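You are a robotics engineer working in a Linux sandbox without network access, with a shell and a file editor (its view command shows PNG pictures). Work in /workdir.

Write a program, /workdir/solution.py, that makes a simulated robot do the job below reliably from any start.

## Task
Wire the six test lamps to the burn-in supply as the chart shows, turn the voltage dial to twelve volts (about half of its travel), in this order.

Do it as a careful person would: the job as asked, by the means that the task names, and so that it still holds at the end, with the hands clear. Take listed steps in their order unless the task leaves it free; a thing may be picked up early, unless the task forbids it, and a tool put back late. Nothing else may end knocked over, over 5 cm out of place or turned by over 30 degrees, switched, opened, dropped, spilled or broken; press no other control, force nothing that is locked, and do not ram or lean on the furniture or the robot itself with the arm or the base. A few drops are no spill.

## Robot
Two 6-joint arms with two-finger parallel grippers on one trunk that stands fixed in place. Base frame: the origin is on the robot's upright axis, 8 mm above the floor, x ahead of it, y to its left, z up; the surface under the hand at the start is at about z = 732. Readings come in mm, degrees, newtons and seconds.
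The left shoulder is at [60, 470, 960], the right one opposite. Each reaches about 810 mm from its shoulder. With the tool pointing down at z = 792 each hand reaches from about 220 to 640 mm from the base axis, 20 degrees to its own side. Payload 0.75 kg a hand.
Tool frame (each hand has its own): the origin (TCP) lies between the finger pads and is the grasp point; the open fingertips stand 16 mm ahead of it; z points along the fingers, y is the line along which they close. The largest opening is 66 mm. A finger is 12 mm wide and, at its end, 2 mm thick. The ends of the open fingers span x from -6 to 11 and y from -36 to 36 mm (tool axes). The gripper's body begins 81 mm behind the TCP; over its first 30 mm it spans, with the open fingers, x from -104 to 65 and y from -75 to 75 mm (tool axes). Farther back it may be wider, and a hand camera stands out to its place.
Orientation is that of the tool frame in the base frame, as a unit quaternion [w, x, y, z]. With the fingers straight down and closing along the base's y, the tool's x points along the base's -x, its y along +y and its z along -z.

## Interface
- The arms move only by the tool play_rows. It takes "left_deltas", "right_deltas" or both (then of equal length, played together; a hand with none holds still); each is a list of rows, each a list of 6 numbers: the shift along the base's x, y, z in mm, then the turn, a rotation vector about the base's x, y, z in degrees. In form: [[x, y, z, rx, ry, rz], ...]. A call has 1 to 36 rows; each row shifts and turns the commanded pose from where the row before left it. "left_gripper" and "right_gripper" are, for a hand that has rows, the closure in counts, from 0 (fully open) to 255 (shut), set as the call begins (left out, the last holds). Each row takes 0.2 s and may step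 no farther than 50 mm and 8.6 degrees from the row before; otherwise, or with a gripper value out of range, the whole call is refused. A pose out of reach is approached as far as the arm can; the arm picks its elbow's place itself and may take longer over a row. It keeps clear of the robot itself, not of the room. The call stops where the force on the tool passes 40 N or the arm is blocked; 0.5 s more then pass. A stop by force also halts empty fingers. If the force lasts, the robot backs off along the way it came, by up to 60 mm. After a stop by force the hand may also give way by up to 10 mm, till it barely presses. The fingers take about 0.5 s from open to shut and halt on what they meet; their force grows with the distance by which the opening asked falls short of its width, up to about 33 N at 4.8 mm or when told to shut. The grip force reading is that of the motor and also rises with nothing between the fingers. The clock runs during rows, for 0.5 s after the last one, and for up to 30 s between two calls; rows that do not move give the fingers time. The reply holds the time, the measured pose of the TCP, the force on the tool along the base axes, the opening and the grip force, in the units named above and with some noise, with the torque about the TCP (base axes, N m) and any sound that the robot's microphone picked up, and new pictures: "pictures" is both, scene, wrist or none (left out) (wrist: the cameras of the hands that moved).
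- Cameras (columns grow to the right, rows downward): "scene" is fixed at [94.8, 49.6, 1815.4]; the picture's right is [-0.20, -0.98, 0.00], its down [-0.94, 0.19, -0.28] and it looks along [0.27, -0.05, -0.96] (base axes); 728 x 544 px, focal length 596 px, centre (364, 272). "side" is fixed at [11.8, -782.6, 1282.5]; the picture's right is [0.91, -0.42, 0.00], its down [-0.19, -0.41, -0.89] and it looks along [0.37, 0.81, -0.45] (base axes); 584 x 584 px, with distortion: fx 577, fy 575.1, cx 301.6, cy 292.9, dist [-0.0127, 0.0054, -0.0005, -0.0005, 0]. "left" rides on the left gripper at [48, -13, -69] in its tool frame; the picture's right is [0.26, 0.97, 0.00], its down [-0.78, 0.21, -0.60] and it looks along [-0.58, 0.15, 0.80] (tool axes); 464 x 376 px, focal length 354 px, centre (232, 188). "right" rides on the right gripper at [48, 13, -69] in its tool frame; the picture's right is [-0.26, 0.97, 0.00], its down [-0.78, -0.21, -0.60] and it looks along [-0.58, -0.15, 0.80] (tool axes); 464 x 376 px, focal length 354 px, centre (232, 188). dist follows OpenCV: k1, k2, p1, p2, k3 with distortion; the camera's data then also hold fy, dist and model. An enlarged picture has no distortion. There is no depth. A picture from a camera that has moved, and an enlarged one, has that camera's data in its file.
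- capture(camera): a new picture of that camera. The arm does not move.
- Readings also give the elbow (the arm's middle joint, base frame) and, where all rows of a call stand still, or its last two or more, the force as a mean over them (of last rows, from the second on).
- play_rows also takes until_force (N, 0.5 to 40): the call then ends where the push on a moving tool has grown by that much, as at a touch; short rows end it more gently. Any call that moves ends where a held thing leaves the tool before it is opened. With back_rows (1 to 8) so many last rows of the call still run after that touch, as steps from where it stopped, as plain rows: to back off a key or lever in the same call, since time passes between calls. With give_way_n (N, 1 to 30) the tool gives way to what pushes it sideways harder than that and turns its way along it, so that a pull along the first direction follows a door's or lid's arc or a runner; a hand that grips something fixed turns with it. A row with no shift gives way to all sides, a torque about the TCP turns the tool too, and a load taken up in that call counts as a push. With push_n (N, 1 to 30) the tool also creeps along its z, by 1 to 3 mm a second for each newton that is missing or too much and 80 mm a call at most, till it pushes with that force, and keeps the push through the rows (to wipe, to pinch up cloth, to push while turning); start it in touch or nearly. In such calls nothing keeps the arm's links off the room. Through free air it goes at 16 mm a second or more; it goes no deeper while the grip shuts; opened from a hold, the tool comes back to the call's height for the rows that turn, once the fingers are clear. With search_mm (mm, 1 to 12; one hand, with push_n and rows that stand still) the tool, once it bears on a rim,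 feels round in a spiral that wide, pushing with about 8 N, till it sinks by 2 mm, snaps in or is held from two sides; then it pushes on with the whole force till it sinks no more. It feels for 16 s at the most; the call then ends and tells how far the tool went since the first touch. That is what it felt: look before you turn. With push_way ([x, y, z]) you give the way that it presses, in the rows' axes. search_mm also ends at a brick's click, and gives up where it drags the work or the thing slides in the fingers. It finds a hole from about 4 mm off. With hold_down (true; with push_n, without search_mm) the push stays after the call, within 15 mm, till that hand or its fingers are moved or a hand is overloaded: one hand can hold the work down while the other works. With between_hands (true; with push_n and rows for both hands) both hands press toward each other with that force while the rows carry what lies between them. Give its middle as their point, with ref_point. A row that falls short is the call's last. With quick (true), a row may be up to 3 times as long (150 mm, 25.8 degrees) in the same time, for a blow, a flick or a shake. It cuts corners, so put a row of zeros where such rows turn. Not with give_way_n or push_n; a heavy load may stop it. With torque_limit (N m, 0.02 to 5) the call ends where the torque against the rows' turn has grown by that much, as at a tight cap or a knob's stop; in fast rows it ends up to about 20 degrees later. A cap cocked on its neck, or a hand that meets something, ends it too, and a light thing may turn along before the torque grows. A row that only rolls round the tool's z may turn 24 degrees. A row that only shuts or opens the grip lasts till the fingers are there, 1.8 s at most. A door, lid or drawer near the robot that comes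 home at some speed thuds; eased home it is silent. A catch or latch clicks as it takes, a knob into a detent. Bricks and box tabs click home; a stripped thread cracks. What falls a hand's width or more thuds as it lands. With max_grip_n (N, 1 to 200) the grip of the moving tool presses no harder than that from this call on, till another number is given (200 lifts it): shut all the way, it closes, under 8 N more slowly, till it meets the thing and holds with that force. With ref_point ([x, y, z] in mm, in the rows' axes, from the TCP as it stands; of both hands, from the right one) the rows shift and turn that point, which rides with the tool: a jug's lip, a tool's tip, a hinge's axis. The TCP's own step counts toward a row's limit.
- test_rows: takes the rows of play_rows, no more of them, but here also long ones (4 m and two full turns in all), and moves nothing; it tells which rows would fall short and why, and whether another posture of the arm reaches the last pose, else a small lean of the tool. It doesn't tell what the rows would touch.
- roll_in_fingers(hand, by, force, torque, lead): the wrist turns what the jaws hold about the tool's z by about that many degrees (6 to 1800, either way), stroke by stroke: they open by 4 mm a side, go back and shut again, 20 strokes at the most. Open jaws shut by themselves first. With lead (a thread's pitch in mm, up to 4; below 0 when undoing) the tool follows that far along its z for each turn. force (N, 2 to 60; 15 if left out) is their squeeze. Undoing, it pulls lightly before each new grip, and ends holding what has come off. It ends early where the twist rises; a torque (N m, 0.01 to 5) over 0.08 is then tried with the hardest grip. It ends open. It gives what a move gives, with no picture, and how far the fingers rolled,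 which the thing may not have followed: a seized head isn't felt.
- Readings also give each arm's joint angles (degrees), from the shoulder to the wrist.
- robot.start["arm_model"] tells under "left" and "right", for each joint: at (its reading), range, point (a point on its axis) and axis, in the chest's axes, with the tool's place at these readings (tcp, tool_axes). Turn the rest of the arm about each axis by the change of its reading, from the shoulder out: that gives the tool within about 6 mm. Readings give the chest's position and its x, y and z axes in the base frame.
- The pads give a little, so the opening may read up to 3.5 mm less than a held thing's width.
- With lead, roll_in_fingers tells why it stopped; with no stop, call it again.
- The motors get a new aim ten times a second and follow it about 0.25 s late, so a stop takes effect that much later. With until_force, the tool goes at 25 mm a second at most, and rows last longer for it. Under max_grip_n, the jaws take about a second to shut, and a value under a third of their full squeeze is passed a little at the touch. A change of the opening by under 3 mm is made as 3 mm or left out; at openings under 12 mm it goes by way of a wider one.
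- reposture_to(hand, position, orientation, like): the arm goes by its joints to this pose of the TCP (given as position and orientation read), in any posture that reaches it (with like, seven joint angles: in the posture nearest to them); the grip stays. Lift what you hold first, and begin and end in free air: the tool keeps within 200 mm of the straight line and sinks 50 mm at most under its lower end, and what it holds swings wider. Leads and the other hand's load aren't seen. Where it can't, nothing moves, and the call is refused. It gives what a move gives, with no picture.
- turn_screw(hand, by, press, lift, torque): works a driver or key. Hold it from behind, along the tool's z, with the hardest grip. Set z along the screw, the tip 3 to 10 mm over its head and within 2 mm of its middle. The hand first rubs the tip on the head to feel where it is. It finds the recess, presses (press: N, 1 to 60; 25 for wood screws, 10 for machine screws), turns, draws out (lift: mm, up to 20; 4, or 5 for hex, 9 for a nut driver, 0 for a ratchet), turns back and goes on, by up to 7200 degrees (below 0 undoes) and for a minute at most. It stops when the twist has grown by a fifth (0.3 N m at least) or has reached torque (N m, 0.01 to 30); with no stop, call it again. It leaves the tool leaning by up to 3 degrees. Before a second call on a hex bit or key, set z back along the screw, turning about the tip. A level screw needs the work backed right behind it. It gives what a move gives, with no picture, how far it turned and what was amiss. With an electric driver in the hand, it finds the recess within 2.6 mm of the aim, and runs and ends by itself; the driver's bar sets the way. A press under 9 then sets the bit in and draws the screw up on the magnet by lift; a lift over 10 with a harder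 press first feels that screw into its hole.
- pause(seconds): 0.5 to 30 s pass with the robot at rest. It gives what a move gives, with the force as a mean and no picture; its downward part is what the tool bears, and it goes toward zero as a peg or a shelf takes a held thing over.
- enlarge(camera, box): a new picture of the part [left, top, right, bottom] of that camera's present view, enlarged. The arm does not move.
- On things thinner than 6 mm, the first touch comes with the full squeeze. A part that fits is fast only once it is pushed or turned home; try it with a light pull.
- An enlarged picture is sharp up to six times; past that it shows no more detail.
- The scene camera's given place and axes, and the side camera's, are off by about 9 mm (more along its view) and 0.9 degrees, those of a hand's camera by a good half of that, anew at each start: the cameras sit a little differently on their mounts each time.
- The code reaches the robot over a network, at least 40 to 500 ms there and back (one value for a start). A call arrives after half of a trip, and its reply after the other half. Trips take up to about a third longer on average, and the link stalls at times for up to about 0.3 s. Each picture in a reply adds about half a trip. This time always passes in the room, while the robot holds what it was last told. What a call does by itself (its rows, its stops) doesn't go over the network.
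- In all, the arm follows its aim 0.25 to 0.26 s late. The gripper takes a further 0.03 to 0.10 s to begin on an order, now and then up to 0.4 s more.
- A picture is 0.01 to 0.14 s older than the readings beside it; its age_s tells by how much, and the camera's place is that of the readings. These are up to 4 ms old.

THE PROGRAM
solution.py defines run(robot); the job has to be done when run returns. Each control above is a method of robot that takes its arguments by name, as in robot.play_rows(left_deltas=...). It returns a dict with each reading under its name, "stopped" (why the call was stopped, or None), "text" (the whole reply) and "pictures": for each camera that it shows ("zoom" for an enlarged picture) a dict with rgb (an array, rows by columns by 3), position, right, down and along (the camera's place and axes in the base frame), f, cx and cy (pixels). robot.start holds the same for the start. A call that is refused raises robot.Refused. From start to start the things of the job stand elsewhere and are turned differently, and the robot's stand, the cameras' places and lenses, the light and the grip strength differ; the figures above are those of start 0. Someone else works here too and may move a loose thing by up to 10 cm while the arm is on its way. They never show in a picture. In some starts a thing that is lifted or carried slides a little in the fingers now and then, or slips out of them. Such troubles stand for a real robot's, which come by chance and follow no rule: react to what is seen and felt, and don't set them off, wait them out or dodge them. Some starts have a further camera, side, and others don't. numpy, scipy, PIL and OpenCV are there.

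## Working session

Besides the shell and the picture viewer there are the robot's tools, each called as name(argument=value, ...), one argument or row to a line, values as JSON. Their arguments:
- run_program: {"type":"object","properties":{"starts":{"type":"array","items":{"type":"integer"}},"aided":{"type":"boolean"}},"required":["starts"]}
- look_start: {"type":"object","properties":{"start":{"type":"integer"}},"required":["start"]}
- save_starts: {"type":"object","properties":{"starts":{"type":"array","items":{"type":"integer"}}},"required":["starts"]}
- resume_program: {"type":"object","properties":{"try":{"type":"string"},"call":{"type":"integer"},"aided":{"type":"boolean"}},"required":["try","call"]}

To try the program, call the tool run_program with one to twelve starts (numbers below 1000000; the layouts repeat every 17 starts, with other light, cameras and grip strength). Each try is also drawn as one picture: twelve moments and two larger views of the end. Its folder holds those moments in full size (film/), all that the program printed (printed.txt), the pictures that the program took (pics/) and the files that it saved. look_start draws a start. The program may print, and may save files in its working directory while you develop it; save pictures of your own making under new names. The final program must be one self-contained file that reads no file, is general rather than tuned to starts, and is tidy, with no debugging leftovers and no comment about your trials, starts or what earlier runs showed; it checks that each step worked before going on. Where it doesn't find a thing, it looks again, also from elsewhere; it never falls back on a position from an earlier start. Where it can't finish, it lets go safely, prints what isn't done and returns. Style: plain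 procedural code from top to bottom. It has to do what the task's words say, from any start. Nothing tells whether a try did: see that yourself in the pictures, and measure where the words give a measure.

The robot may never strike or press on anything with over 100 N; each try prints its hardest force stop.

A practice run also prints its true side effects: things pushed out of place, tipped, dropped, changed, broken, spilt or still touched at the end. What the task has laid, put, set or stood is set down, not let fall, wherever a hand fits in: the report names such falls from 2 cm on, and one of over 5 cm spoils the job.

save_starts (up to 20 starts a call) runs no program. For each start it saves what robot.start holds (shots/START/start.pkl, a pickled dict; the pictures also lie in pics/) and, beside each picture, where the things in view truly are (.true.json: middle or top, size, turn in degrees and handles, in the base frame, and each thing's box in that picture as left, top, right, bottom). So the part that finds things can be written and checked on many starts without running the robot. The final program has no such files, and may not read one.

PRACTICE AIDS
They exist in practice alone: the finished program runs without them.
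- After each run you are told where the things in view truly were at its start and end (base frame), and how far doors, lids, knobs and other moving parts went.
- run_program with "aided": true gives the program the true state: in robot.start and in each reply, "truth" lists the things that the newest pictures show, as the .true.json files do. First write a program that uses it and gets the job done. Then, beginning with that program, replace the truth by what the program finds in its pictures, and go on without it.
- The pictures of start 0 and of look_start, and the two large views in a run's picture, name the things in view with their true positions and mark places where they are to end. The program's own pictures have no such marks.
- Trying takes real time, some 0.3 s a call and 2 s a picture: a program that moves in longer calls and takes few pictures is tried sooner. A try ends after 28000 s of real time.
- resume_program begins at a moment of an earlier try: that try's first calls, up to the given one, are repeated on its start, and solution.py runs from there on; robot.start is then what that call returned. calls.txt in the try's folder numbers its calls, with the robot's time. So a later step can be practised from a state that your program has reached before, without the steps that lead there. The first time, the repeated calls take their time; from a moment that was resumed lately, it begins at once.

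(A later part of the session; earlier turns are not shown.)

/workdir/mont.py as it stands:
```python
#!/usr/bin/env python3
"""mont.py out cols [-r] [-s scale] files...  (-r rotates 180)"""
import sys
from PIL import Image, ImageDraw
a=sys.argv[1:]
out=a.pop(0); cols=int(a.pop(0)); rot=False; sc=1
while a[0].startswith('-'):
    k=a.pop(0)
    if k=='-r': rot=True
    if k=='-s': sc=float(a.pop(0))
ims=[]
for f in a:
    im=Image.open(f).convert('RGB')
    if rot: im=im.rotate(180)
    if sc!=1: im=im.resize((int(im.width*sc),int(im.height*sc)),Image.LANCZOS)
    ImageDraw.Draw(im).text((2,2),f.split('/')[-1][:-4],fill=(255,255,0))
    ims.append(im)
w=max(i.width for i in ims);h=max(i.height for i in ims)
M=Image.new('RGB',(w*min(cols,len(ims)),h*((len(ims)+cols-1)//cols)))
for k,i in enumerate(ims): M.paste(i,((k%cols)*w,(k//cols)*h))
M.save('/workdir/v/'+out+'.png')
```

```bash
cd /workdir && cat src/g_skill.py
```

```text
# ---------------------------------------------------------------- looking over the bench

PLAN_X, PLAN_Y, PLAN_Z = np.arange(BENCH_FRONT, 0), np.arange(-BENCH_SIDE, BENCH_SIDE), 4.


def hide_wired(job, view):
    for name in job.wired:
        hide(view, transform(socket_pose(name, -10), grid([-26, 14], [-9, 9], [-9, 9])))
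    return view


def loose_ends(job, colour, looks):
    """A lead's loose plugs in these (view, likeness) pairs.

    Each comes with the place it was seen from, its socket, and the side (1 left, -1 right) toward
    which it leads out.
    """
    names = sorted(CHART[colour], key=SOCKET_Y.get)
    sockets = [(name, side) for name, side in zip(names, (-1, 1)) if name not in job.wired]
    found = [SimpleNamespace(colour=colour, plug=plug, match=match, eye=place(view.pose))
             for view, image in looks if sockets for match, plug in spot_plugs(view, image) if match > .58]
    ends = []
    for end in sorted(found, key=lambda end: -end.match):
        if len(ends) < len(sockets) and all(norm(place(end.plug) - place(other.plug)) > 40 for other in ends):
            ends.append(end)
            if end.match < .78: note('weak', colour, end.match, pp(end.plug)[:4])  #DEV
    if len(ends) < len(sockets) and ends and ends[0].plug[1, 0] > 0:
        sockets = sockets[1:]
    for end, socket in zip(sorted(ends, key=lambda end: end.plug[1, 3]), sockets):
        end.socket, end.side = socket
    return ends


def trace(cover, start, finish):
    """The course of a cable between two places, as the way that keeps best to what it covers."""
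    costs = 26 - 25 * cover[::2, ::2]
    costs[:, [0, -1]] = 1e6
    width, costs = costs.shape[1], costs.ravel()
    steps = {1: 1, width - 1: 1.41, width: 1, width + 1: 1.41}
    graph = diags([length * (costs[step:] + costs[:-step]) for step, length in steps.items()], list(steps))
    cells = grid(PLAN_X[::2], PLAN_Y[::2], [PLAN_Z])
    first, last = (norm(cells - point, axis=1).argmin() for point in (start, finish))
    onward = dijkstra(graph.tocsr(), directed=False, indices=last, return_predecessors=True)[1]
    way = [first]
    while way[-1] != last:
        way.append(onward[way[-1]])
    return cells[way]


def note_crossings(job, colour):
    """Notes, from 0 to 1, how surely each other lead lies on this one: it shows where this one is interrupted."""
    stops = [place(end.plug) for end in job.ends if end.colour == colour]
    stops += [place(socket_pose(name, 30)) for name in CHART[colour] if name in job.wired]
    course = trace(np.maximum(job.cover[colour], .7 * np.max(list(job.cover.values()), 0)),
                   *(stops * 2 + [Z, Z])[:2])
    course = np.vstack([course, (course[1:] + course[:-1]) / 2])
    hidden = ramp(covered(job, course, [colour]), .6, .2)
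    for other in CHART:
        shown = hidden @ ramp(covered(job, course, [other]), .5, .9)
        job.lies_on[other, colour] = ramp(shown, 1.8, 3) if len(stops) == 2 else .5


def read_bench(job, views):
    """Notes where the loose plugs lie and what the leads cover; tells how many plugs were not found."""
    points = grid(PLAN_X, PLAN_Y, [PLAN_Z]).reshape(len(PLAN_X), -1, 3)
    pixels = [project(hide_wired(job, view), points) for view in views]
    first_clear = np.argmax([sample(view.clear, at) > .99 for view, at in zip(views, pixels)], 0)
    job.ends = []
    for colour in CHART:
        looks = [(view, likeness(view, colour)) for view in views]
        job.cover[colour] = np.choose(first_clear, [sample(image * view.clear, at)
                                                    for (view, image), at in zip(looks, pixels)])
        job.ends += loose_ends(job, colour, looks)
    return len(SOCKET_Y) - len(job.wired) - len(job.ends)


def hand_views(job, y, bearing):
    """Views of both hand cameras down on the bench, this far out from its middle."""
    lookouts = [plan_look(job, arm, np.array([-125, arm.side * y, 0]), arm.side * bearing, 62, 380) for arm in job.arms]
    paths = [(arm, path_through(job, arm, [pose])) for arm, pose in zip(job.arms, lookouts) if pose is not None]
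    if not paths:
        return []
    play(job, paths)
    return [hand_view(job, arm) for arm, _ in paths]


def survey(job):
    """Looks over the bench with the scene camera, and with the hand cameras while plugs are missing."""
    park(job, job.arms)
    save_job(job)  #DEV
    whole = scene_view(job)
    views = [enlarge(job, "scene", whole, grid([-275, 10], [y - 235, y + 235], [0])) for y in (0, 410, -410)]
    missing = read_bench(job, views)
    for y, bearing in ((520, 90), (270, 60), (60, -70)):
        if missing:
            views += hand_views(job, y, bearing)
            park(job, job.arms)
            missing = read_bench(job, views)
    for colour in CHART:
        note_crossings(job, colour)
    note('survey', ''.join(job.wired), 'missing', missing, len(views), job.sounds.replace('snap', '')); keep('tiles', views=views, wired=job.wired); mosaic(views, job)  #DEV


# ---------------------------------------------------------------- handling plugs

def refine_calibration(job, arm, views, pivot):
    """Learns from the rig in these views of a hand camera, and corrects their pose."""
    fit = track_rig([hide_wired(job, view) for view in views], pivot)
    note('  rig', arm.name, fit.agreeing, fit.found, fit.pivot - pivot, np.sqrt(np.diag(fit.covariance))[:3])  #DEV
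    if is_sound(fit):
        arm.sightings.append(sighting(fit, arm.joints, (.4, .002)))
        calibrate(job)
        for view in views:
            view.pose = tool_pose(job, arm) @ camera_mount(arm)


def lying_look(view, colour):
    return view, np.dstack([2 * likeness(view, colour), tone(view, colour)])


def holds_plug(arm):
    return 10.5 < arm.width < 13.2


def retreat(job, arm):
    """Lets go and lifts the hand away."""
    nudge(job, arm, -arm.lead)
    set_opening(job, arm, max(PICK_OPENING, arm.width + 6))
    pose = tool_pose(job, arm) @ frame(-25 * Z)
    move(job, arm, pose, raised(pose), step=20)


def upright(plug):
    """The plug's pose without its roll, which the fingers will undo, and without a slight pitch."""
    pitch = np.arcsin(-plug[2, 0])
    return frame(place(plug), spin(2, heading(plug)) @ spin(1, pitch * (abs(pitch) > .09)))


def look_from_side(job, arm, end):
    """Looks at a loose plug from the side and corrects its pose; gives the look, or None if it is not there."""
    yaw = np.degrees(heading(end.plug))
    bearing = min((-40, 0, 40), key=lambda way: abs(np.cos(np.radians(way - yaw))) + abs(way + 5 * arm.side) / 300)
    lookout = plan_look(job, arm, place(end.plug), bearing, 50, 165)
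    if lookout is None or move(job, arm, shifted(lookout, 50 * Z), lookout, opening=66):
        return None
    view = hand_view(job, arm)
    refine_calibration(job, arm, [view], place(end.plug))
    look = lying_look(view, end.colour)
    sight = end.eye - place(end.plug)
    fits = []
    for rise in (0, 6, 16, 27, 38):
        guess = shifted(end.plug, sight * rise / sight[2])
        plug, match = fit_plug([look], guess, [3, 1.5, 4, .2, .25, .1] if rise else [5, 5, 0, 0, 0, .12])
        strayed = norm(np.cross(place(plug) - place(guess), unit(sight)))
        fits.append((match[0] - .015 * max(strayed - 3, 0) - .07 * (rise > 0), plug))
    score, plug = max(fits, key=lambda fit: fit[0])
    note('  side', np.array([fit[0] for fit in fits]) * 100, pp(inv(end.plug) @ plug)); draw('side', view, plug, end.plug)  #DEV
    keep('side', view=view, end=end)  #DEV
    if score < .3:
        return None
    end.plug = upright(plug)
    return look


def grasp_pose(plan):
    return plan.end.plug @ frame(rotation=spin(0, np.radians(plan.roll))) @ plan.grip


def look_from_above(job, plan, look):
    """Hovers over the plug and corrects its pose from there and from the side look; tells whether both show it."""
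    arm, end = plan.arm, plan.end
    above = grasp_pose(plan) @ frame(-34 * Z)
    if move(job, arm, raised(above), above, opening=PICK_OPENING + 6):
        return False
    looks = [look, lying_look(hand_view(job, arm), end.colour)]
    keep('pick', looks=[v for v, _ in looks], plug=end.plug, colour=end.colour)  #DEV
    sight, fits = unit(place(end.plug) - place(look[0].pose)), []
    for farther in (0, 8, -8, 16, -16):
        fits.append(fit_plug(looks, shifted(end.plug, farther * sight), [3, 3, 3, .15, .12, .1]))
        if fits[-1][1].min() > .55:
            break
    plug, match = max(fits, key=lambda fit: fit[1].sum() + .1 * (fit is fits[0]))
    note('  both', match * 100, pp(inv(end.plug) @ plug), plug[2, 3], len(fits)); draw('pre', looks[1][0], plug, end.plug)  #DEV
    end.plug = upright(plug)
    return match.min() > .25


def has_moved(first, second, distance):
    return np.abs(difference(first, second) * [1, 1, 1, 30, 30, 30]).max() > distance


def approach(job, plan):
    """Brings a hand over the plug, planning anew if it lies otherwise than expected; gives the plan, or None."""
    end, planned = plan.end, plan.end.plug
    look = look_from_side(job, plan.arm, end)
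    for _ in range(3 if look else 0):
        if has_moved(planned, end.plug, 4):
            watcher, planned = plan.arm, end.plug
            plan = plan_for(job, end) if plan.spot is None else plan_laying(job, end, plan.spot[None], 0)
            note('  replan', plan.cost, plan.arm.name, 'tilt', tilt_of(plan.grip), place(plan.grip), 'roll', plan.roll, None if plan.spot is None else pp(plan.spot)[:4])  #DEV
            if not np.isfinite(plan.cost):
                break
            if plan.arm is not watcher:
                park(job, [watcher])
        expected = end.plug
        if not look_from_above(job, plan, look):
            break
        if not has_moved(expected, end.plug, 9):
            return plan
    return None


def pick(job, plan):
    """Grips the plug under the hand and lifts it; gives its pose in the tool's frame, or None."""
    arm, plug, target = plan.arm, plan.end.plug, grasp_pose(plan)
    lowest = transform(target, grid([-5.1, 5.1], [-PICK_OPENING / 2 - 1, PICK_OPENING / 2 + 1], [0]))[:, 2].min()
    target = shifted(target, max(0, min(plug[2, 3] - PLUG_HALF[2], 2) - 1 - lowest) * Z)
    if move(job, arm, target @ frame(-17 * Z), opening=PICK_OPENING) or move(job, arm, target @ frame(-6 * Z), step=6):
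        return None
    move(job, arm, target)
    settle(job, arm, target, tolerance=1.3, tries=1)
    settle(job, arm, target, tolerance=3, tries=2)
    note('  at', difference(target, tool_pose(job, arm)) * D6, arm.width)  #DEV
    set_opening(job, arm, 0)
    tool = tool_pose(job, arm)
    held = inv(tool) @ plug
    pin = transform(plug, [PIN_END * X])[0]
    overhung = plug[2, 3] > 35 or any(abs(SOCKET_Y[name] - plug[1, 3]) < 35 for name in job.wired)
    way = [shifted(tool, 3 * Z - (pin[0] + 48) * X)] if overhung and pin[0] > -45 else [tool]
    way.append(shifted(way[0], 22 * Z - 14 * plug[:3, 0] * ramp(plug[0, 0], .2, .6)))
    note('  width', arm.width)  #DEV
    least = 10.5 if plan.spot is None else 3
    if not least < arm.width < 17 or move(job, arm, *way, raised(way[1]), step=20) or arm.width < least:
        return None
    if arm.width > 13.2:
        note('  stray', arm.width)  #DEV
        move(job, arm, way[1], shifted(way[0], 4 * Z), step=12)
        return None
    return frame(place(held) * [1, 0, 1], spin(1, np.arctan2(-held[2, 0], held[0, 0])))


def lay_down(job, arm, held, spot):
    """Sets the held plug on the bench and lets go."""
    target = spot @ inv(held)
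    if not move(job, arm, raised(tool_pose(job, arm)), raised(target), shifted(target, 20 * Z), step=25):
        move(job, arm, shifted(target, Z), step=6)
    retreat(job, arm)


def put_back(job, arm, end, held):
    """Lays a plug that could not be wired on a free spot, to be taken afresh."""
    spots, costs = free_spots(job, end)
    costs += strain(job, arm, spots @ inv(held)) + .1 * np.abs(spots[:, 1, 3] - tool_pose(job, arm)[1, 3])
    if arm.width > 3 and np.isfinite(costs.min()):
        lay_down(job, arm, held, spots[costs.argmin()])
    else:
        retreat(job, arm)


def measure_held(job, arm, helper, colour, name, held):
    """The held plug's pose in the tool's frame as the socket sees it, or None.

    The hand's own camera tells how far to the side of the socket the fingers are; the helper's
    camera tells the plug's height, depth and pitch.
    """
    socket = np.array([0, SOCKET_Y[name], SOCKET_Z])
    tool, held = tool_pose(job, arm), frame(place(held) * [1, 0, 1], held[:3, :3])
    own = hide_wired(job, hand_view(job, arm))
    hide(own, transform(tool @ held, grid([-24, 16], [-7, 7], [-7, 7.5])))
    own_fit = fit_camera([own], rig_edges(place(own.pose)), socket, (1.5, .006), (4, 3, 2, 1.5, 1))
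    sight = unit(socket - place(own.pose))
    miss = own_fit.pivot - socket
    seen_tool = shifted(tool, (miss[1] - miss[0] * sight[1] / sight[0]) * Y)

    wide = hand_view(job, helper)
    close = hide_fingers(helper, enlarge(job, helper.name, wide, socket + grid([-78, 6], [-12, 12], [-18, 20])))
    for view in (wide, close):
        hide_wired(job, view)
        for side in (-1, 1):
            hide(view, transform(seen_tool, finger_points(side, arm.width) * [1.15, 1, 1] + Z))
    plug_view = reposed(close, None)
    plug_view.clear = close.clear.copy()
    for view in (wide, close):
        hide(view, transform(tool, grid([-45, 63], [-78, 78], [-70, -160])))
        hide(view, transform(tool @ held, grid([-24, 25], [-7, 7], [-7, 7])))
    fit = fit_camera([wide, close], rig_edges(place(wide.pose)), socket, (3, .012), (5, 3, 2, 1.5, 1))
    plug_view.pose = fit.pose
    look, fits = (plug_view, tone(close, colour)), []
    for slide, pitch in grid([0, 9, -9, 18], [0, -.3, .3]):
        fits.append(fit_plug([look], seen_tool @ held @ frame(slide * X, spin(1, pitch)), [3, 0, 2.5, 0, .12, 0]))
        if fits[-1][1][0] > .72:
            break
    plug, match = max(fits, key=lambda fit: fit[1][0])
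    keep('held', own=own, wide=wide, close=plug_view, tool=tool, seen=seen_tool, held=held, colour=colour, name=name, plug=plug)  #DEV
    note('  own', own_fit.agreeing, own_fit.found, miss, 'obs', fit.agreeing, fit.found, fit.pivot - socket, 'plug', match * 100, pp(inv(tool @ held) @ plug))  #DEV
    draw('obs', plug_view, plug, tool @ held); draw('own', reposed(own, own_fit.pose), plug)  #DEV
    return inv(tool) @ plug if is_sound(fit) and match[0] > .2 else None


def stir(slopes, radius, ways):
    """Changes of the aim that take the pin once round a circle, and leave the joints bearing their old ways."""
    angles = np.arange(9) * np.pi / 4
    circle = np.zeros((11, 6))
    circle[1:-1, 1], circle[1:-1, 2] = radius * np.sin(angles), radius * np.cos(angles)
    steps = joint_steps(slopes, np.diff(circle, axis=0), shoulder=False)
    leads = np.vstack([ways, np.where(np.abs(steps) > 1e-6, np.sign(steps), ways), ways]) * DEAD_BAND
    return np.vstack([steps, STILL]) + np.diff(leads, axis=0)


# The pushes (N) and radii (mm) with which a pin that does not enter is stirred, one after the other.
STIRS = ((7, .7), (9, 1.2), (10, 2.), (10, 3.), (15, 1.), (21, 1.))


def push_home(job, arm, pin, mouth):
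    """Brings the pin to the socket's mouth and pushes it in straight; tells whether it snapped home.

    The arm gives under load, so each joint's aim is led by its share of the push, and what the pin
    strays sideways is taken back. The push stays light till the pin has found the bore.
    """
    for gap in (19, 13, 8, 4, 1):
        if move(job, arm, shifted(mouth, -gap * X) @ inv(pin)):
            return False
    slopes = jacobian(job, arm, pin)
    forward = joint_steps(slopes, np.eye(6)[0])
    stirs, aim, snaps = list(STIRS), mouth, job.sounds.count("snap")
    advance, push, limit, stopped = 2.5, 0., 6., None
    for _ in range(30):
        now = tool_pose(job, arm) @ pin
        note('    pin', difference(mouth, now) * D6, arm.force.round(), float(push), job.reply.get('heard') or '')  #DEV
        if job.sounds.count("snap") > snaps or not holds_plug(arm) or now[0, 3] > 15:
            break
        if now[0, 3] > BORE_DEPTH and aim is mouth:
            aim, limit, stirs = frame((place(now) + place(mouth)) / 2, mouth[:3, :3]), 40., []
        radius = 0
        if advance < .6 and push > limit - 1:
            if not stirs:
                break
            limit, radius = stirs.pop(0)
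            radius = min(radius, 1.2) if now[0, 3] > 2.7 else radius
            note('    stir', radius)  #DEV
        more = min(7 if stopped else 1.8 * (2.5 - advance), limit - push)
        step = np.linalg.solve(slopes, np.r_[advance, .7 * difference(now, aim)[1:]]) + GIVE * slopes[0] * more
        if stopped:
            stopped = nudge(job, arm, step + np.sign(forward) * DEAD_BAND + 1.5 * forward + GIVE * slopes[0] * push)
        elif radius:
            stopped = nudge(job, arm, step, *stir(slopes, radius, np.sign(forward)), STILL)
        else:
            stopped = nudge(job, arm, step / 2, step / 2, STILL)
        advance = np.clip((tool_pose(job, arm) @ pin)[0, 3] - now[0, 3], -1, 2.5)
        push += more
    return job.sounds.count("snap") > snaps


def draw_back(job, arm, pin, mouth):
    """Pulls the pin straight back from a socket that it has not gone home in."""
    nudge(job, arm, -arm.lead / 2, -arm.lead / 2)
    slopes = jacobian(job, arm, pin)
    forward = joint_steps(slopes, np.eye(6)[0])
    step = -np.sign(forward) * DEAD_BAND - 4 * forward
    for _ in range(6):
        if (tool_pose(job, arm) @ pin)[0, 3] > 1:
            nudge(job, arm, step)
            step = -2 * forward - 7 * GIVE * slopes[0] + step * (not arm.lead.any())
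    arm.lead = arm.lead.clip(-DEAD_BAND, DEAD_BAND)
    move(job, arm, shifted(mouth, -STANDOFF * X) @ inv(pin), step=12)


def way_to(job, arm, waiting):
    """Poses that take a held plug before its socket. From far out it turns first, so the slack falls to the front."""
    y = tool_pose(job, arm)[1, 3]
    turned = frame((-85, .95 * y, 85), spin(2, .25 * np.sign(y)) @ waiting[:3, :3])
    far_out = abs(y) > abs(waiting[1, 3]) + 60 and np.isfinite(strain(job, arm, turned[None])[0])
    return [turned] * bool(far_out) + [raised(waiting), waiting]


def insert(job, arm, end, held):
    """Takes the held plug to its socket and seats it, with the other hand's camera watching."""
    name = end.socket
    helper = next(other for other in job.arms if other is not arm)
    for attempt in range(4):
        cost, roll = insertion_costs(job, arm, name, inv(held))
        waiting = shifted(socket_pose(name, STANDOFF, roll) @ inv(held), 3.5 * arm.side * Y)
        hand = transform(np.array([waiting, shifted(waiting, 36 * X)]), hand_points(PICK_OPENING)).reshape(-1, 3)
        lookout = plan_look(job, helper, place(socket_pose(name, 0)), 62 * arm.side, 24, 180, hand)
        note('  insert', cost, roll, np.degrees(joints_for(job, arm, waiting)[2]), None if lookout is None else place(lookout))  #DEV
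        way = [waiting] if attempt else way_to(job, arm, waiting)
        if lookout is None or move(job, arm, *way, step=25) or not holds_plug(arm):
            break
        if move(job, helper, lookout, opening=66):
            break
        measured = measure_held(job, arm, helper, end.colour, name, held)
        if measured is None:
            break
        held, pin = measured, measured @ frame(PIN_END * X)
        seated = socket_pose(name, -10, roll) @ inv(held)
        if clearance(job, seated, 13) < 0 or comfort(joints_for(job, arm, seated)) < -5:
            note('  no room', clearance(job, seated, 13), comfort(joints_for(job, arm, seated)))  #DEV
            break
        mouth = socket_pose(name, 0, roll) @ frame(PIN_END * X)
        if push_home(job, arm, pin, mouth):
            retreat(job, arm)
            job.wired[name] = end.colour
            return True
        draw_back(job, arm, pin, mouth)
    note('  gave up', arm.width)  #DEV
    park(job, [helper])
    put_back(job, arm, end, held)
    return False


def move_plug(job, plan):
    """Wires a loose plug or lays it in a better place; tells whether that took the job a step further."""
    end, drawing = plan.end, stage(job, plan.end) == DRAW
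    note('PLAN', end.colour, end.socket, plan.arm.name, pp(end.plug)[:4], 'tilt', tilt_of(plan.grip), place(plan.grip), 'roll', plan.roll, None if plan.spot is None else pp(plan.spot)[:4], *['draw'] * drawing)  #DEV
    plan = approach(job, plan)
    if plan is None:
        note('FAILED look')  #DEV
        return False
    held = pick(job, plan)
    if held is None:
        note('FAILED pick')  #DEV
        retreat(job, plan.arm)
        return False
    if plan.spot is None:
        return insert(job, plan.arm, end, held)
    lay_down(job, plan.arm, held, plan.spot)
    job.draws[end.colour] += drawing
    return drawing


def wire_lamps(job):
    """Surveys the bench and moves one plug at a time, till all are in their sockets."""
    while sum(job.setbacks.values()) < 10:
        survey(job)
        if len(job.wired) == len(SOCKET_Y):
            return True
        plan = plan_next(job)
        if plan is None:
            break
        if not move_plug(job, plan):
            job.setbacks[plan.end.socket] += 1
    return False
```

```bash
cd /workdir && cat src/h_dial.py src/z_run.py hooks.py build.py common.py ed.py
```

```text
# ---------------------------------------------------------------- the dial

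# The middle of the top of the dial's bar. Its white stripe points along x at twelve volts.
DIAL = np.array([31.6, -87., 108.])
DIAL_OPENING, DIAL_TOLERANCE = 28., 3.5


def pointer_angle(view):
    """Degrees by which the dial's stripe points left of twelve volts, or None if it does not show."""
    image = blurred(view.rgb[..., 1], .8)

    def brightness(trials, along, across):
        poses = frame(DIAL + trials * [1, 1, 0], spin(2, np.radians(trials[:, 2])))
        return sample(image, project(view, transform(poses, grid(along, across, [0])))).mean(1)

    stripe, best = np.arange(3.5, 14, .75), np.zeros(3)
    for shifts, angles, tail in ((np.arange(-7, 7.1, .7), np.arange(-75, 76, 5), .5),
                                 (np.arange(-3, 3.1, .2), np.arange(-15, 15.1, .5), 0)):
        trials = best + grid(shifts, shifts, angles)
        scores = brightness(trials, stripe, [-1, 1]) - brightness(trials, stripe, [-2.2, 2.2])
        best = trials[(scores - tail * brightness(trials, range(-13, 2, 2), [-3, 0, 3])).argmax()]
    note('dial', best, scores.max())  #DEV
    return best[2] if scores.max() > 25 else None


def plan_twist(job, angle):
    """The easiest way to turn the dial from this angle to twelve volts: its cost, the arm and the tool's poses.

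    The fingers may tilt along the bar as they turn it, to keep within reach and clear of the lamps.
    """
    tilts = np.arange(0, 61, 3)
    bars = frame(DIAL - 6 * Z, spin(2, np.radians(np.linspace(angle, 0, int(abs(angle) / 8) + 2))))
    plans = []
    for arm in job.arms:
        for roll in range(-30, 31, 10):
            poses = bars[:, None] @ frame(rotation=spin(0, np.radians(roll))) @ grip_pose(tilts, 2.)
            costs = strain(job, arm, poses, DIAL_OPENING) + .1 * tilts + .2 * abs(roll)
            plans.append((costs.min(1).max(), arm, poses[np.arange(len(bars)), costs.argmin(1)]))
    return min(plans, key=lambda plan: plan[0])


def twist_dial(job, arm, poses):
    """Takes the dial by its bar and turns it along these poses."""
    above = shifted(poses[0], 42 * Z)
    if not move(job, arm, shifted(above, 25 * Z - 70 * X), above, opening=DIAL_OPENING):
        move(job, arm, shifted(poses[0], 16 * Z), step=8)
        move(job, arm, poses[0], step=6)
        settle(job, arm, poses[0], tolerance=2, tries=2)
        set_opening(job, arm, 0)
        note('  bar', arm.width, difference(poses[0], tool_pose(job, arm)) * D6)  #DEV
        if 7 < arm.width < 16 and not move(job, arm, *poses[1:]):
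            settle(job, arm, poses[-1], tolerance=2, tries=1)
        note('  turned', arm.width, difference(poses[-1], tool_pose(job, arm)) * D6, arm.force, job.sounds)  #DEV
        nudge(job, arm, -arm.lead)
        set_opening(job, arm, DIAL_OPENING)
    move(job, arm, shifted(tool_pose(job, arm), 50 * Z), shifted(tool_pose(job, arm), 60 * Z - 90 * X), step=20)


def set_dial(job):
    """Turns the dial till the scene camera shows it at twelve volts; tells whether it does."""
    for turns_left in range(6, -1, -1):
        park(job, job.arms)
        angle = pointer_angle(enlarge(job, "scene", scene_view(job), DIAL + grid([-45, 45], [-45, 45], [0])))
        if angle is not None and abs(angle) < DIAL_TOLERANCE:
            return True
        if angle is not None and turns_left:
            cost, arm, poses = plan_twist(job, angle)
            if np.isfinite(cost):
                twist_dial(job, arm, poses)
    return False

def run(robot):
    robot = Counted(robot)  #DEV
    job = make_job(robot)
    park(job, job.arms)
    if locate_rig(job) and calibrate_arms(job):
        print(wire_lamps(job) and set_dial(job), ''.join(job.wired), sum(job.setbacks.values()), job.sounds.replace('snap', ''))
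"""dev hooks"""
import numpy as np, pickle, os, time, cv2, sys
np.set_printoptions(precision=1,suppress=True,linewidth=250)
D6=np.array([1,1,1,57.3,57.3,57.3])
_S=dict(n=0,k=0,t=0)
def note(*a):
    s=' '.join(('%.2f'%x if isinstance(x,(float,np.floating)) else ' '.join(str(x).replace('array','').split())) for x in a)
    if os.getcwd()=='/workdir':print(s);return
    with open('notes.txt','a') as f:f.write(f"[{_S['n']}] {s}\n")
class Counted:
    def __init__(s,r,n=0):s.r=r;s.start=r.start;s.Refused=r.Refused;_S['n']=n
    def __getattr__(s,name):
        def call(**k):
            try:r=getattr(s.r,name)(**k)
            except s.Refused as e:note('REFUSED',name,e);raise
            _S['n']+=1
            if 'left_position' in r:pickle.dump(dict(n=_S['n'],name=name,args=k,reply={a:b for a,b in r.items() if a!='pictures'}),open('log.pkl','ab'))
            extra=[l for l in r['text'].splitlines() if not l.startswith(('left_','right_','time_s','chest','left joints allow','right joints allow'))]
            if name=='play_rows' and extra and extra!=['ok']:
                with open('texts.txt','a') as f:f.write(f"[{_S['n']}] {extra}\n")
            if r.get('stopped'):note('STOPPED',r['stopped'])
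            return r
        return call
def save_job(job):
    os.makedirs('jobs',exist_ok=True)
    pickle.dump({k:v for k,v in vars(job).items() if k not in('robot','reply')},open(f"jobs/{_S['n']}.pkl",'wb'))
def load_job(robot,run,n):
    from types import SimpleNamespace
    return SimpleNamespace(robot=Counted(robot,n) if robot else None,reply=robot.start if robot else None,**pickle.load(open(f'/workdir/runs/{run}/jobs/{n}.pkl','rb')))
def keep(tag,**k):
    os.makedirs('kept',exist_ok=True);_S['k']+=1
    import gzip
    pickle.dump(k,gzip.open(f"kept/{_S['n']:04d}_{tag}.pkl",'wb',1))
def kept(f):
    import gzip
    return pickle.load(gzip.open(f))
def overlay(view,pose,guess=None):
    import lib
    im=view.rgb.copy()
    for P,c in((guess,(0,255,255)),(pose,(255,0,255))):
        if P is None:continue
        pts,_=lib.plug_outline(lib.place(np.linalg.inv(P)@view.pose))
        for u in lib.project(view,lib.transform(P,np.r_[pts,[[24,0,0]]])):cv2.circle(im,tuple(int(np.clip(a,-1e4,1e4)+.5) for a in u),1 if P is pose else 0,c,-1)
    return im
def draw(tag,view,pose,guess=None):
    os.makedirs('drawn',exist_ok=True);cv2.imwrite(f"drawn/{_S['n']:04d}_{tag}.png",overlay(view,pose,guess)[...,::-1])
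def pp(P):
    from scipy.spatial.transform import Rotation
    return np.r_[P[:3,3],Rotation.from_matrix(P[:3,:3]).as_euler('ZYX',degrees=True)]
def tilt_of(g):return np.degrees(np.arctan2(g[0,2],-g[2,2]))
def mosaic(views,job,name=None):
    import lib
    G=lib.grid(np.arange(10,-270,-1.),np.arange(640,-640,-1.),[8]).reshape(280,-1,3);im=np.zeros(G.shape,np.uint8)
    for t in views[::-1]:
        u=lib.project(t,G);m=lib.sample(np.ones_like(t.clear),u)>.99;im[m]=lib.sample(t.rgb,u)[m]
    for e in job.ends:
        for p in [e.plug]:
            q=lib.transform(p,[[-16,9,0],[16,9,0],[26,0,0],[16,-9,0],[-16,-9,0]]);cv2.polylines(im,[np.c_[640-q[:,1],10-q[:,0]].round().astype(np.int32)],False,(255,0,255),1)
    os.makedirs('drawn',exist_ok=True);cv2.imwrite(name or f"drawn/{_S['n']:04d}_plan.png",im[...,::-1])
#!/usr/bin/env python3
"""build.py [final] : src/*.py -> lib.py (dev) and solution.py"""
import glob,sys,re
text=''.join(open(f).read() for f in sorted(glob.glob('/workdir/src/*.py')))
open('/workdir/lib.py','w').write(text)
if 'final' in sys.argv:
    open('/workdir/solution.py','w').write(''.join(l for l in text.splitlines(True) if '#DEV' not in l).rstrip()+'\n')
elif len(sys.argv)>1:
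    open('/workdir/solution.py','w').write(text+open(sys.argv[1]).read())
import glob,json,os
from lib import *
RUNS=['012_start0','013_start1','014_start2','013_start3','012_start4','013_start5','012_start6','013_start7','013_start8','013_start9','013_start10','014_start11','014_start12','013_start13','014_start14','014_start15','014_start16']
def first_job(r):
    n=min(int(os.path.basename(f)[:-4]) for f in glob.glob(f'runs/{r}/jobs/*.pkl'))
    return load_job(None,r,n)
def pic(r,n):
    f=glob.glob(f'runs/{r}/pics/{n:03d}_*.png')[0]
    j=json.load(open(f[:-4]+'.json'));j['rgb']=cv2.imread(f)[...,::-1]
    return j
def sub(f,a,b):
    f='/workdir/src/'+f if '/' not in f else f
    s=open(f).read(); assert s.count(a)==1,(f,s.count(a),a); open(f,'w').write(s.replace(a,b))
def setdef(f,name,text):
    """replace the top-level function `name` by text"""
    import re
    f='/workdir/src/'+f; s=open(f).read()
    m=re.search(r'^def '+name+r'\(.*?(?=^\n\n\S|\Z|^\n\Z)',s,re.S|re.M); assert m,name
    open(f,'w').write(s[:m.start()]+(text.strip('\n')+'\n' if text else '')+s[m.end()+(0 if text else 2):])
```

```bash
cd /workdir && python sm.py 016 2>&1 | cut -c1-400 | head -60; cat dm.py; du -sh runs; df -h . | tail -1
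```

```text
== 016_start34
[125] yelBl> (-174,472,90) t20 r0 X FAILED look
[131] yelBl> (-174,472,90) t25 r0 X FAILED look
[216] blaFr> (-188,-417,-97) t20 r0 s72(1,-1,-1) re4r* b76,59(z4 p3) at(-0,0,1) w11.9
== 016_start35
[168] survey  missing 1 9
[200] survey  missing 1 9
[311] bla5r (-122,-87,88) t45 r0 s63(-1,1,0) b68,76(z6 p3) at(1,-1,-0) w12.0 |c3 r8 e68 m65(2,0,p-2)~~ X X S40
[426] blu1l (-70,84,-89) t15 r7 s79(1,0,0) b81,88(z7 p2) at(3,-2,6) w7.3 FAILED pick
[445] blu1l* (-66,83,-85) t15 r14 s79(1,-0,0) b81,90(z7 p3) at(0,-1,0) w11.8
[502] red2l (-51,91,-67) t15 r0 s88(1,0,0) b91,79(z6 p1) X FAILED pick
[515] red2l (-51,91,-67) t15 r0 s88(0,-0,0) b91,82(z6 p0) X FAILED pick
[529] red2l (-51,92,-68) t20 r7 s88(1,-0,0) b91,80(z5 p1) X FAILED pick
[543] red2l (-50,91,-69) t15 r0 s88(0,-0,0) b90,74(z6 p1) X FAILED pick
[556] red2l (-50,91,-68) t15 r0 s88(0,-0,0) b89,74(z6 p1) X FAILED pick
[569] red2l (-50,91,-68) t20 r7 s88(0,0,0) b92,73(z6 p4) X FAILED pick
== 016_start36
[117] survey  missing 1 9
[237] survey  missing 1 9
[269] survey  missing 1 9
[325] survey  missing 1 9
[529] whi3r (-158,-533,-81) t25 r0 s80(-1,4,0) b81,94(z7 p1) at(1,-0,-0) w12.0 |c15 r16 e53 m74(-10,-4,p3)~~~~~~ X X |c18 r24 e62 m94(7,2,p9) S14
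== 016_start38
[51] yelBl> (-219,103,97) t20 r28 s84(-2,1,3) b89,90(z9 p-1) at(0,-0,1) X w11.9 stray 13.70 FAILED pick
[487] blu1l (-148,27,-101) t20 r0 s60(2,1,0) b58,87(z8 p1) at(3,-5,7) X w16.3 stray 16.40 FAILED pick
== 016_start39
[63] gre6l* (-52,286,91) t10 r-14 s88(-0,1,0) b87,96(z6 p-0) at(-1,0,2) w12.0
[227] blaFr> (-123,-366,-91) t15 r0 s67(0,-5,6) re11r* b70,59(z5 p7) at(-1,-1,1) w12.0
[265] blaFr> (-58,-368,-84) t10 r7 s68(-1,-5,5) re5r* b70,70(z5 p-12) at(2,3,2) w11.8
[473] bluCl (-43,583,89) t15 r0 s81(-1,2,6) re4l X FAILED look
[481] bluCl (-43,583,89) t25 r0 s81(-1,2,6) re7l X FAILED look
[489] bluCl (-43,583,89) t15 r0 s81(-1,2,6) re5l X FAILED look
[603] bluCl (-43,583,89) t15 r0 s80(-2,-4,0) re4l b81,26(z9 p6) at(-0,-0,-0) w0.0 FAILED pick
[619] blu1l* (-10,131,-85) t10 r35 s83(0,-1,0) b84,89(z7 p0) at(0,-0,1) w3.2 X FAILED pick
[707] bluCl (-52,583,95) t15 r0 s80(-2,5,10) re3l X FAILED look
[715] bluCl (-52,582,94) t15 r0 s80(-2,2,6) re9l X FAILED look
[723] bluCl (-52,582,95) t30 r0 s80(-1,5,10) re5l X FAILED look
[731] bluCl (-52,582,94) t20 r0 s80(-1,5,10) re2l X FAILED look
== 016_start41
[40] survey  missing 1 9
[72] survey  missing 1 9
[103] survey  missing 1 9
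[103] greEr> (-114,-181,-102) t10 r0 s84(-1,-2,9) re12r* b90,84(z18 p-2) at(-0,0,0) w11.8
== 016_start42
[147] red2r* (-31,-204,-60) t20 r14 s89(-0,2,0) b88,94(z7 p5) at(1,2,3) w12.0
[645] redAl (-108,304,88) t10 r0 s79(1,-1,0) b76,77(z7 p0) at(0,0,0) w0.0 FAILED pick
== 016_start43
== 016_start44
[28] yelBl> (-220,103,98) t10 r0 s84(-5,0,0) re3l* b88,96(z5 p-1) at(-0,0,-1) w11.8
[52] whiDr> (-156,-184,-105) t15 r-7 s80(4,2,0) re7r* b81,96(z7 p1) at(-0,1,0) w12.0
[76] yelBl> (-115,428,87) t20 r0 s80(-13,-1,5) re1l* b90,96(z7 p-1) at(1,-0,-0) w11.8
[100] whiDr> (-137,-459,-90) t20 r0 s65(10,-0,0) re0r* b74,95(z6 p2) at(-0,-1,-0) w11.8
[123] blaFr> (-198,-302,-71) t20 r0 s63(5,-4,0) re0r* b67,77(z6 p-0) at(-0,1,0) w11.8
[146] gre6l* (-79,324,77) t20 r0 s75(-9,-6,0) re1l* b83,92(z6 p-0) at(0,-0,1) w11.8
[169] bluCl> (-39,218,86) t10 r-21 s74(-7,-4,0) re17l* b80,90(z6 p1) at(-0,-0,0) w12.0
[192] greEr> (-84,-88,-90) t10 r28 s84(4,1,0) re31r* b88,92(z6 p-0) at(1,2,2) w14.0
[225] redAl> (-34,362,83) t20 r-21 s79(-11,-1,4) re12l* b84,91(z6 p6) at(2,-1,2) w12.0
[249] greEr> (-66,-395,-90) t20 r7 s77(8,1,0) re3r* b86,94(z6 p-1) at(-1,1,1) w12.0
[353] redAl> (-115,502,96) t20 r0 s75(-14,-0,4) re6l* b85,89(z7 p6) at(-0,0,-0) w11.8
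[420] bla5l* (-154,-46,95) t10 r0 s53(-4,-1,0) re23l* b48,49(z7 p4) at(1,-1,2) w0.0 FAILED pick
"""dm.py out cols scale run:lo-hi[:tags] ... : montage of drawn pictures"""
import sys,glob,os,subprocess
fs=[]
for a in sys.argv[4:]:
    p=a.split(':');lo,hi=map(int,p[1].split('-'));tags=p[2].split(',') if len(p)>2 else ['side','pre']
    for f in sorted(glob.glob(f'runs/{p[0]}/drawn/*.png')):
        n,t=os.path.basename(f)[:-4].split('_')
        if lo<=int(n)<=hi and t in tags:fs.append(f)
subprocess.run(['python','mont.py',sys.argv[1],sys.argv[2]]+([] if 'plan' in fs[0] else ['-r'])+['-s',sys.argv[3]]+fs)
8.9G	runs
/dev/vda        252G   11G   71G  14% /
```

```bash
cd /workdir && python dm.py a 2 0.75 016_start44:0-380:plan && python dm.py b 2 0.75 016_start46:0-330:plan
```

```text
(no output)
```

View /workdir/v/a.png

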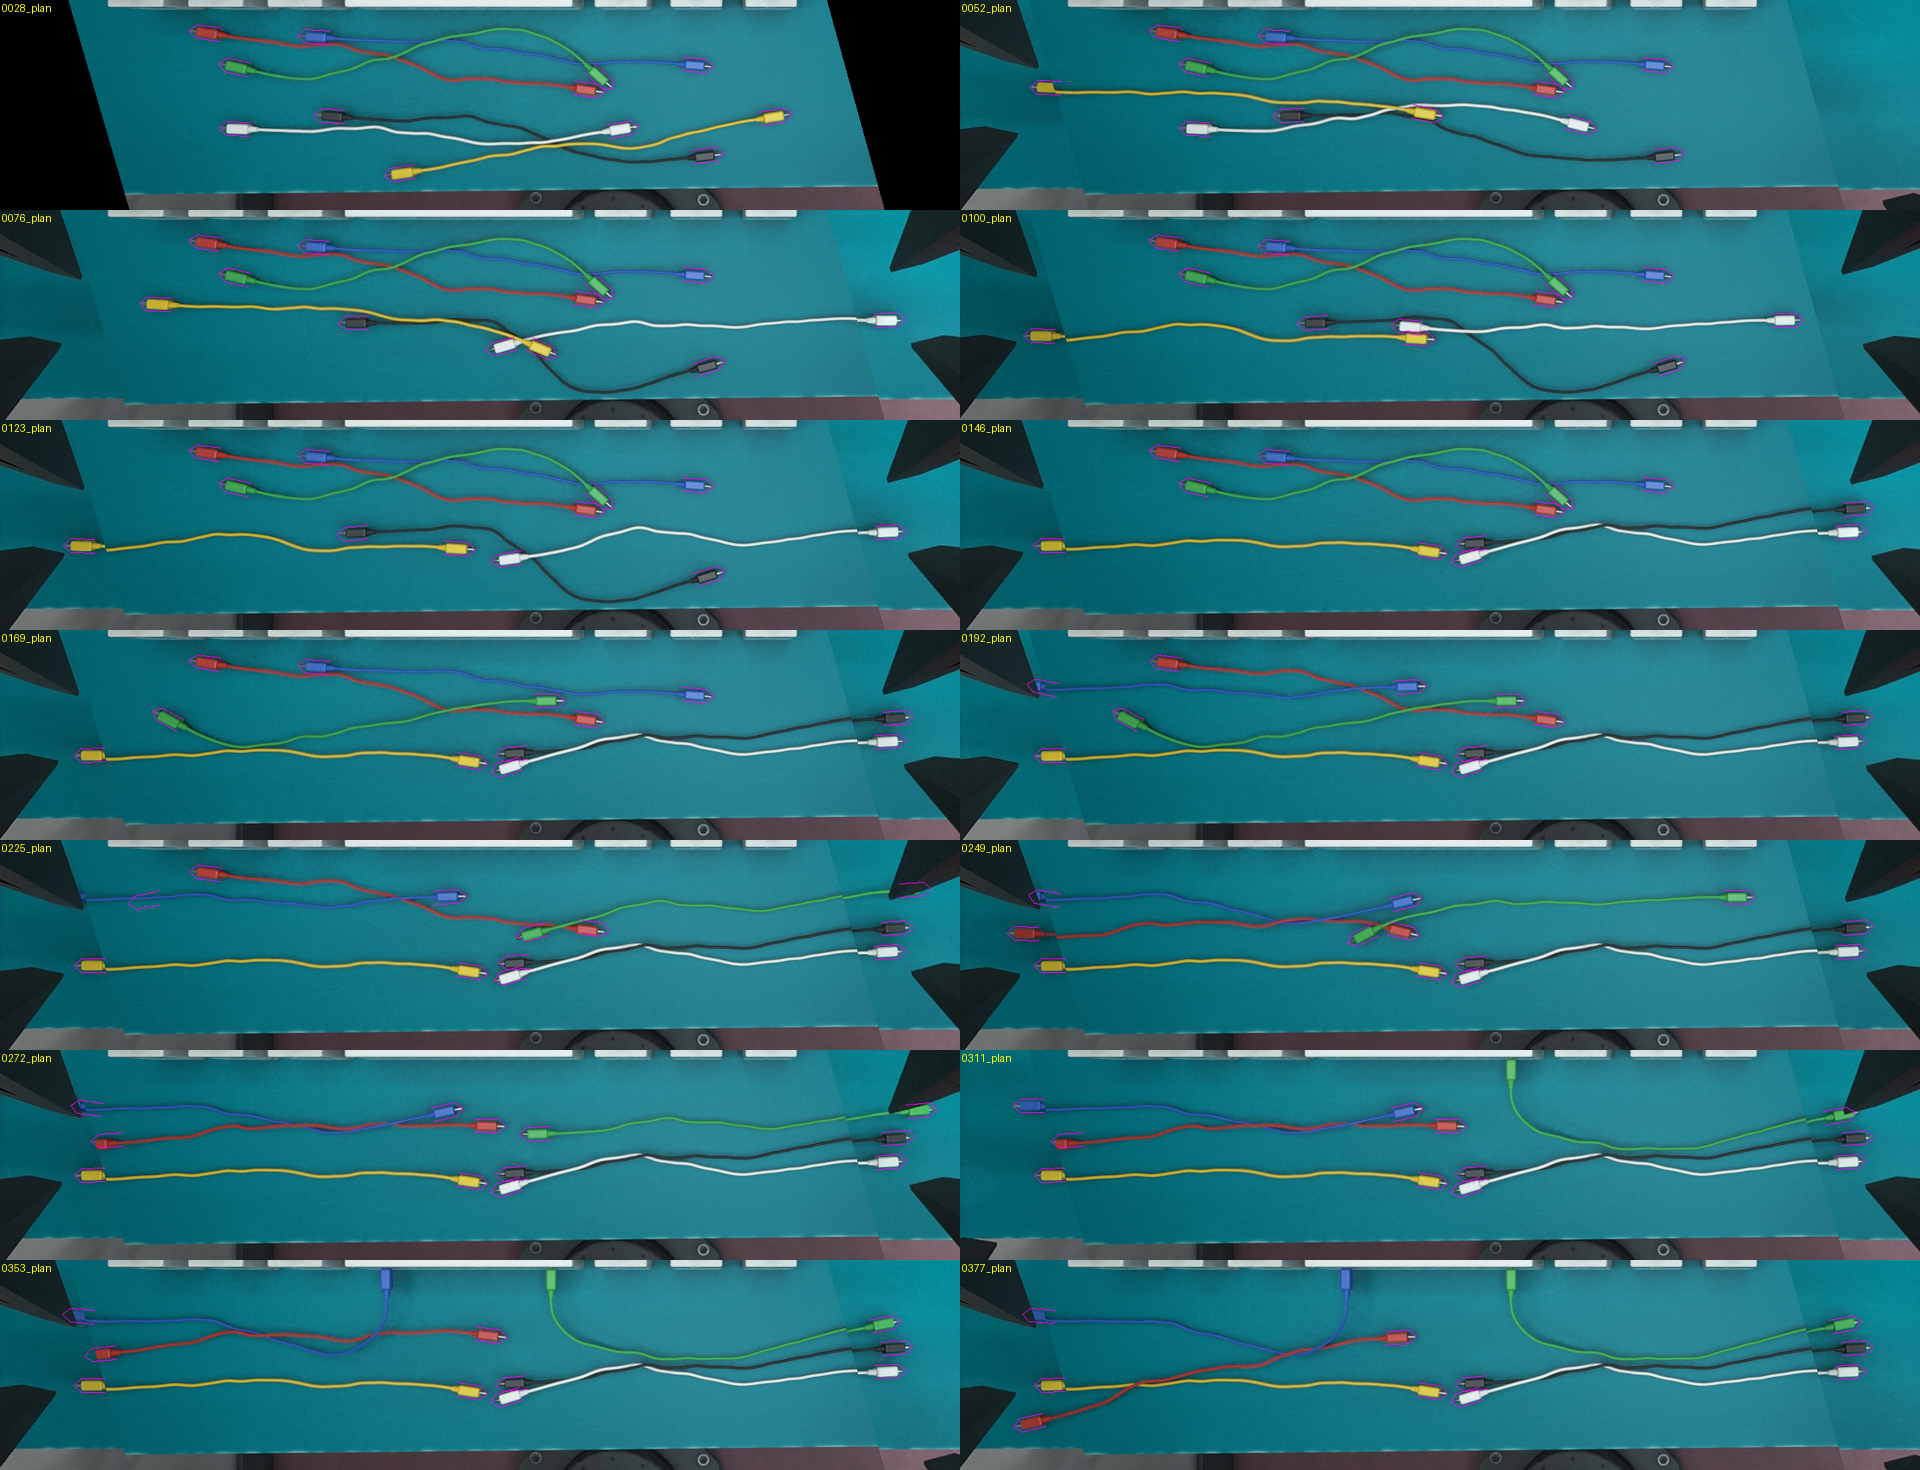

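```bash
cd /workdir && python dm.py b 3 0.5 016_start46:0-800:plan
```

```text
(no output)
```

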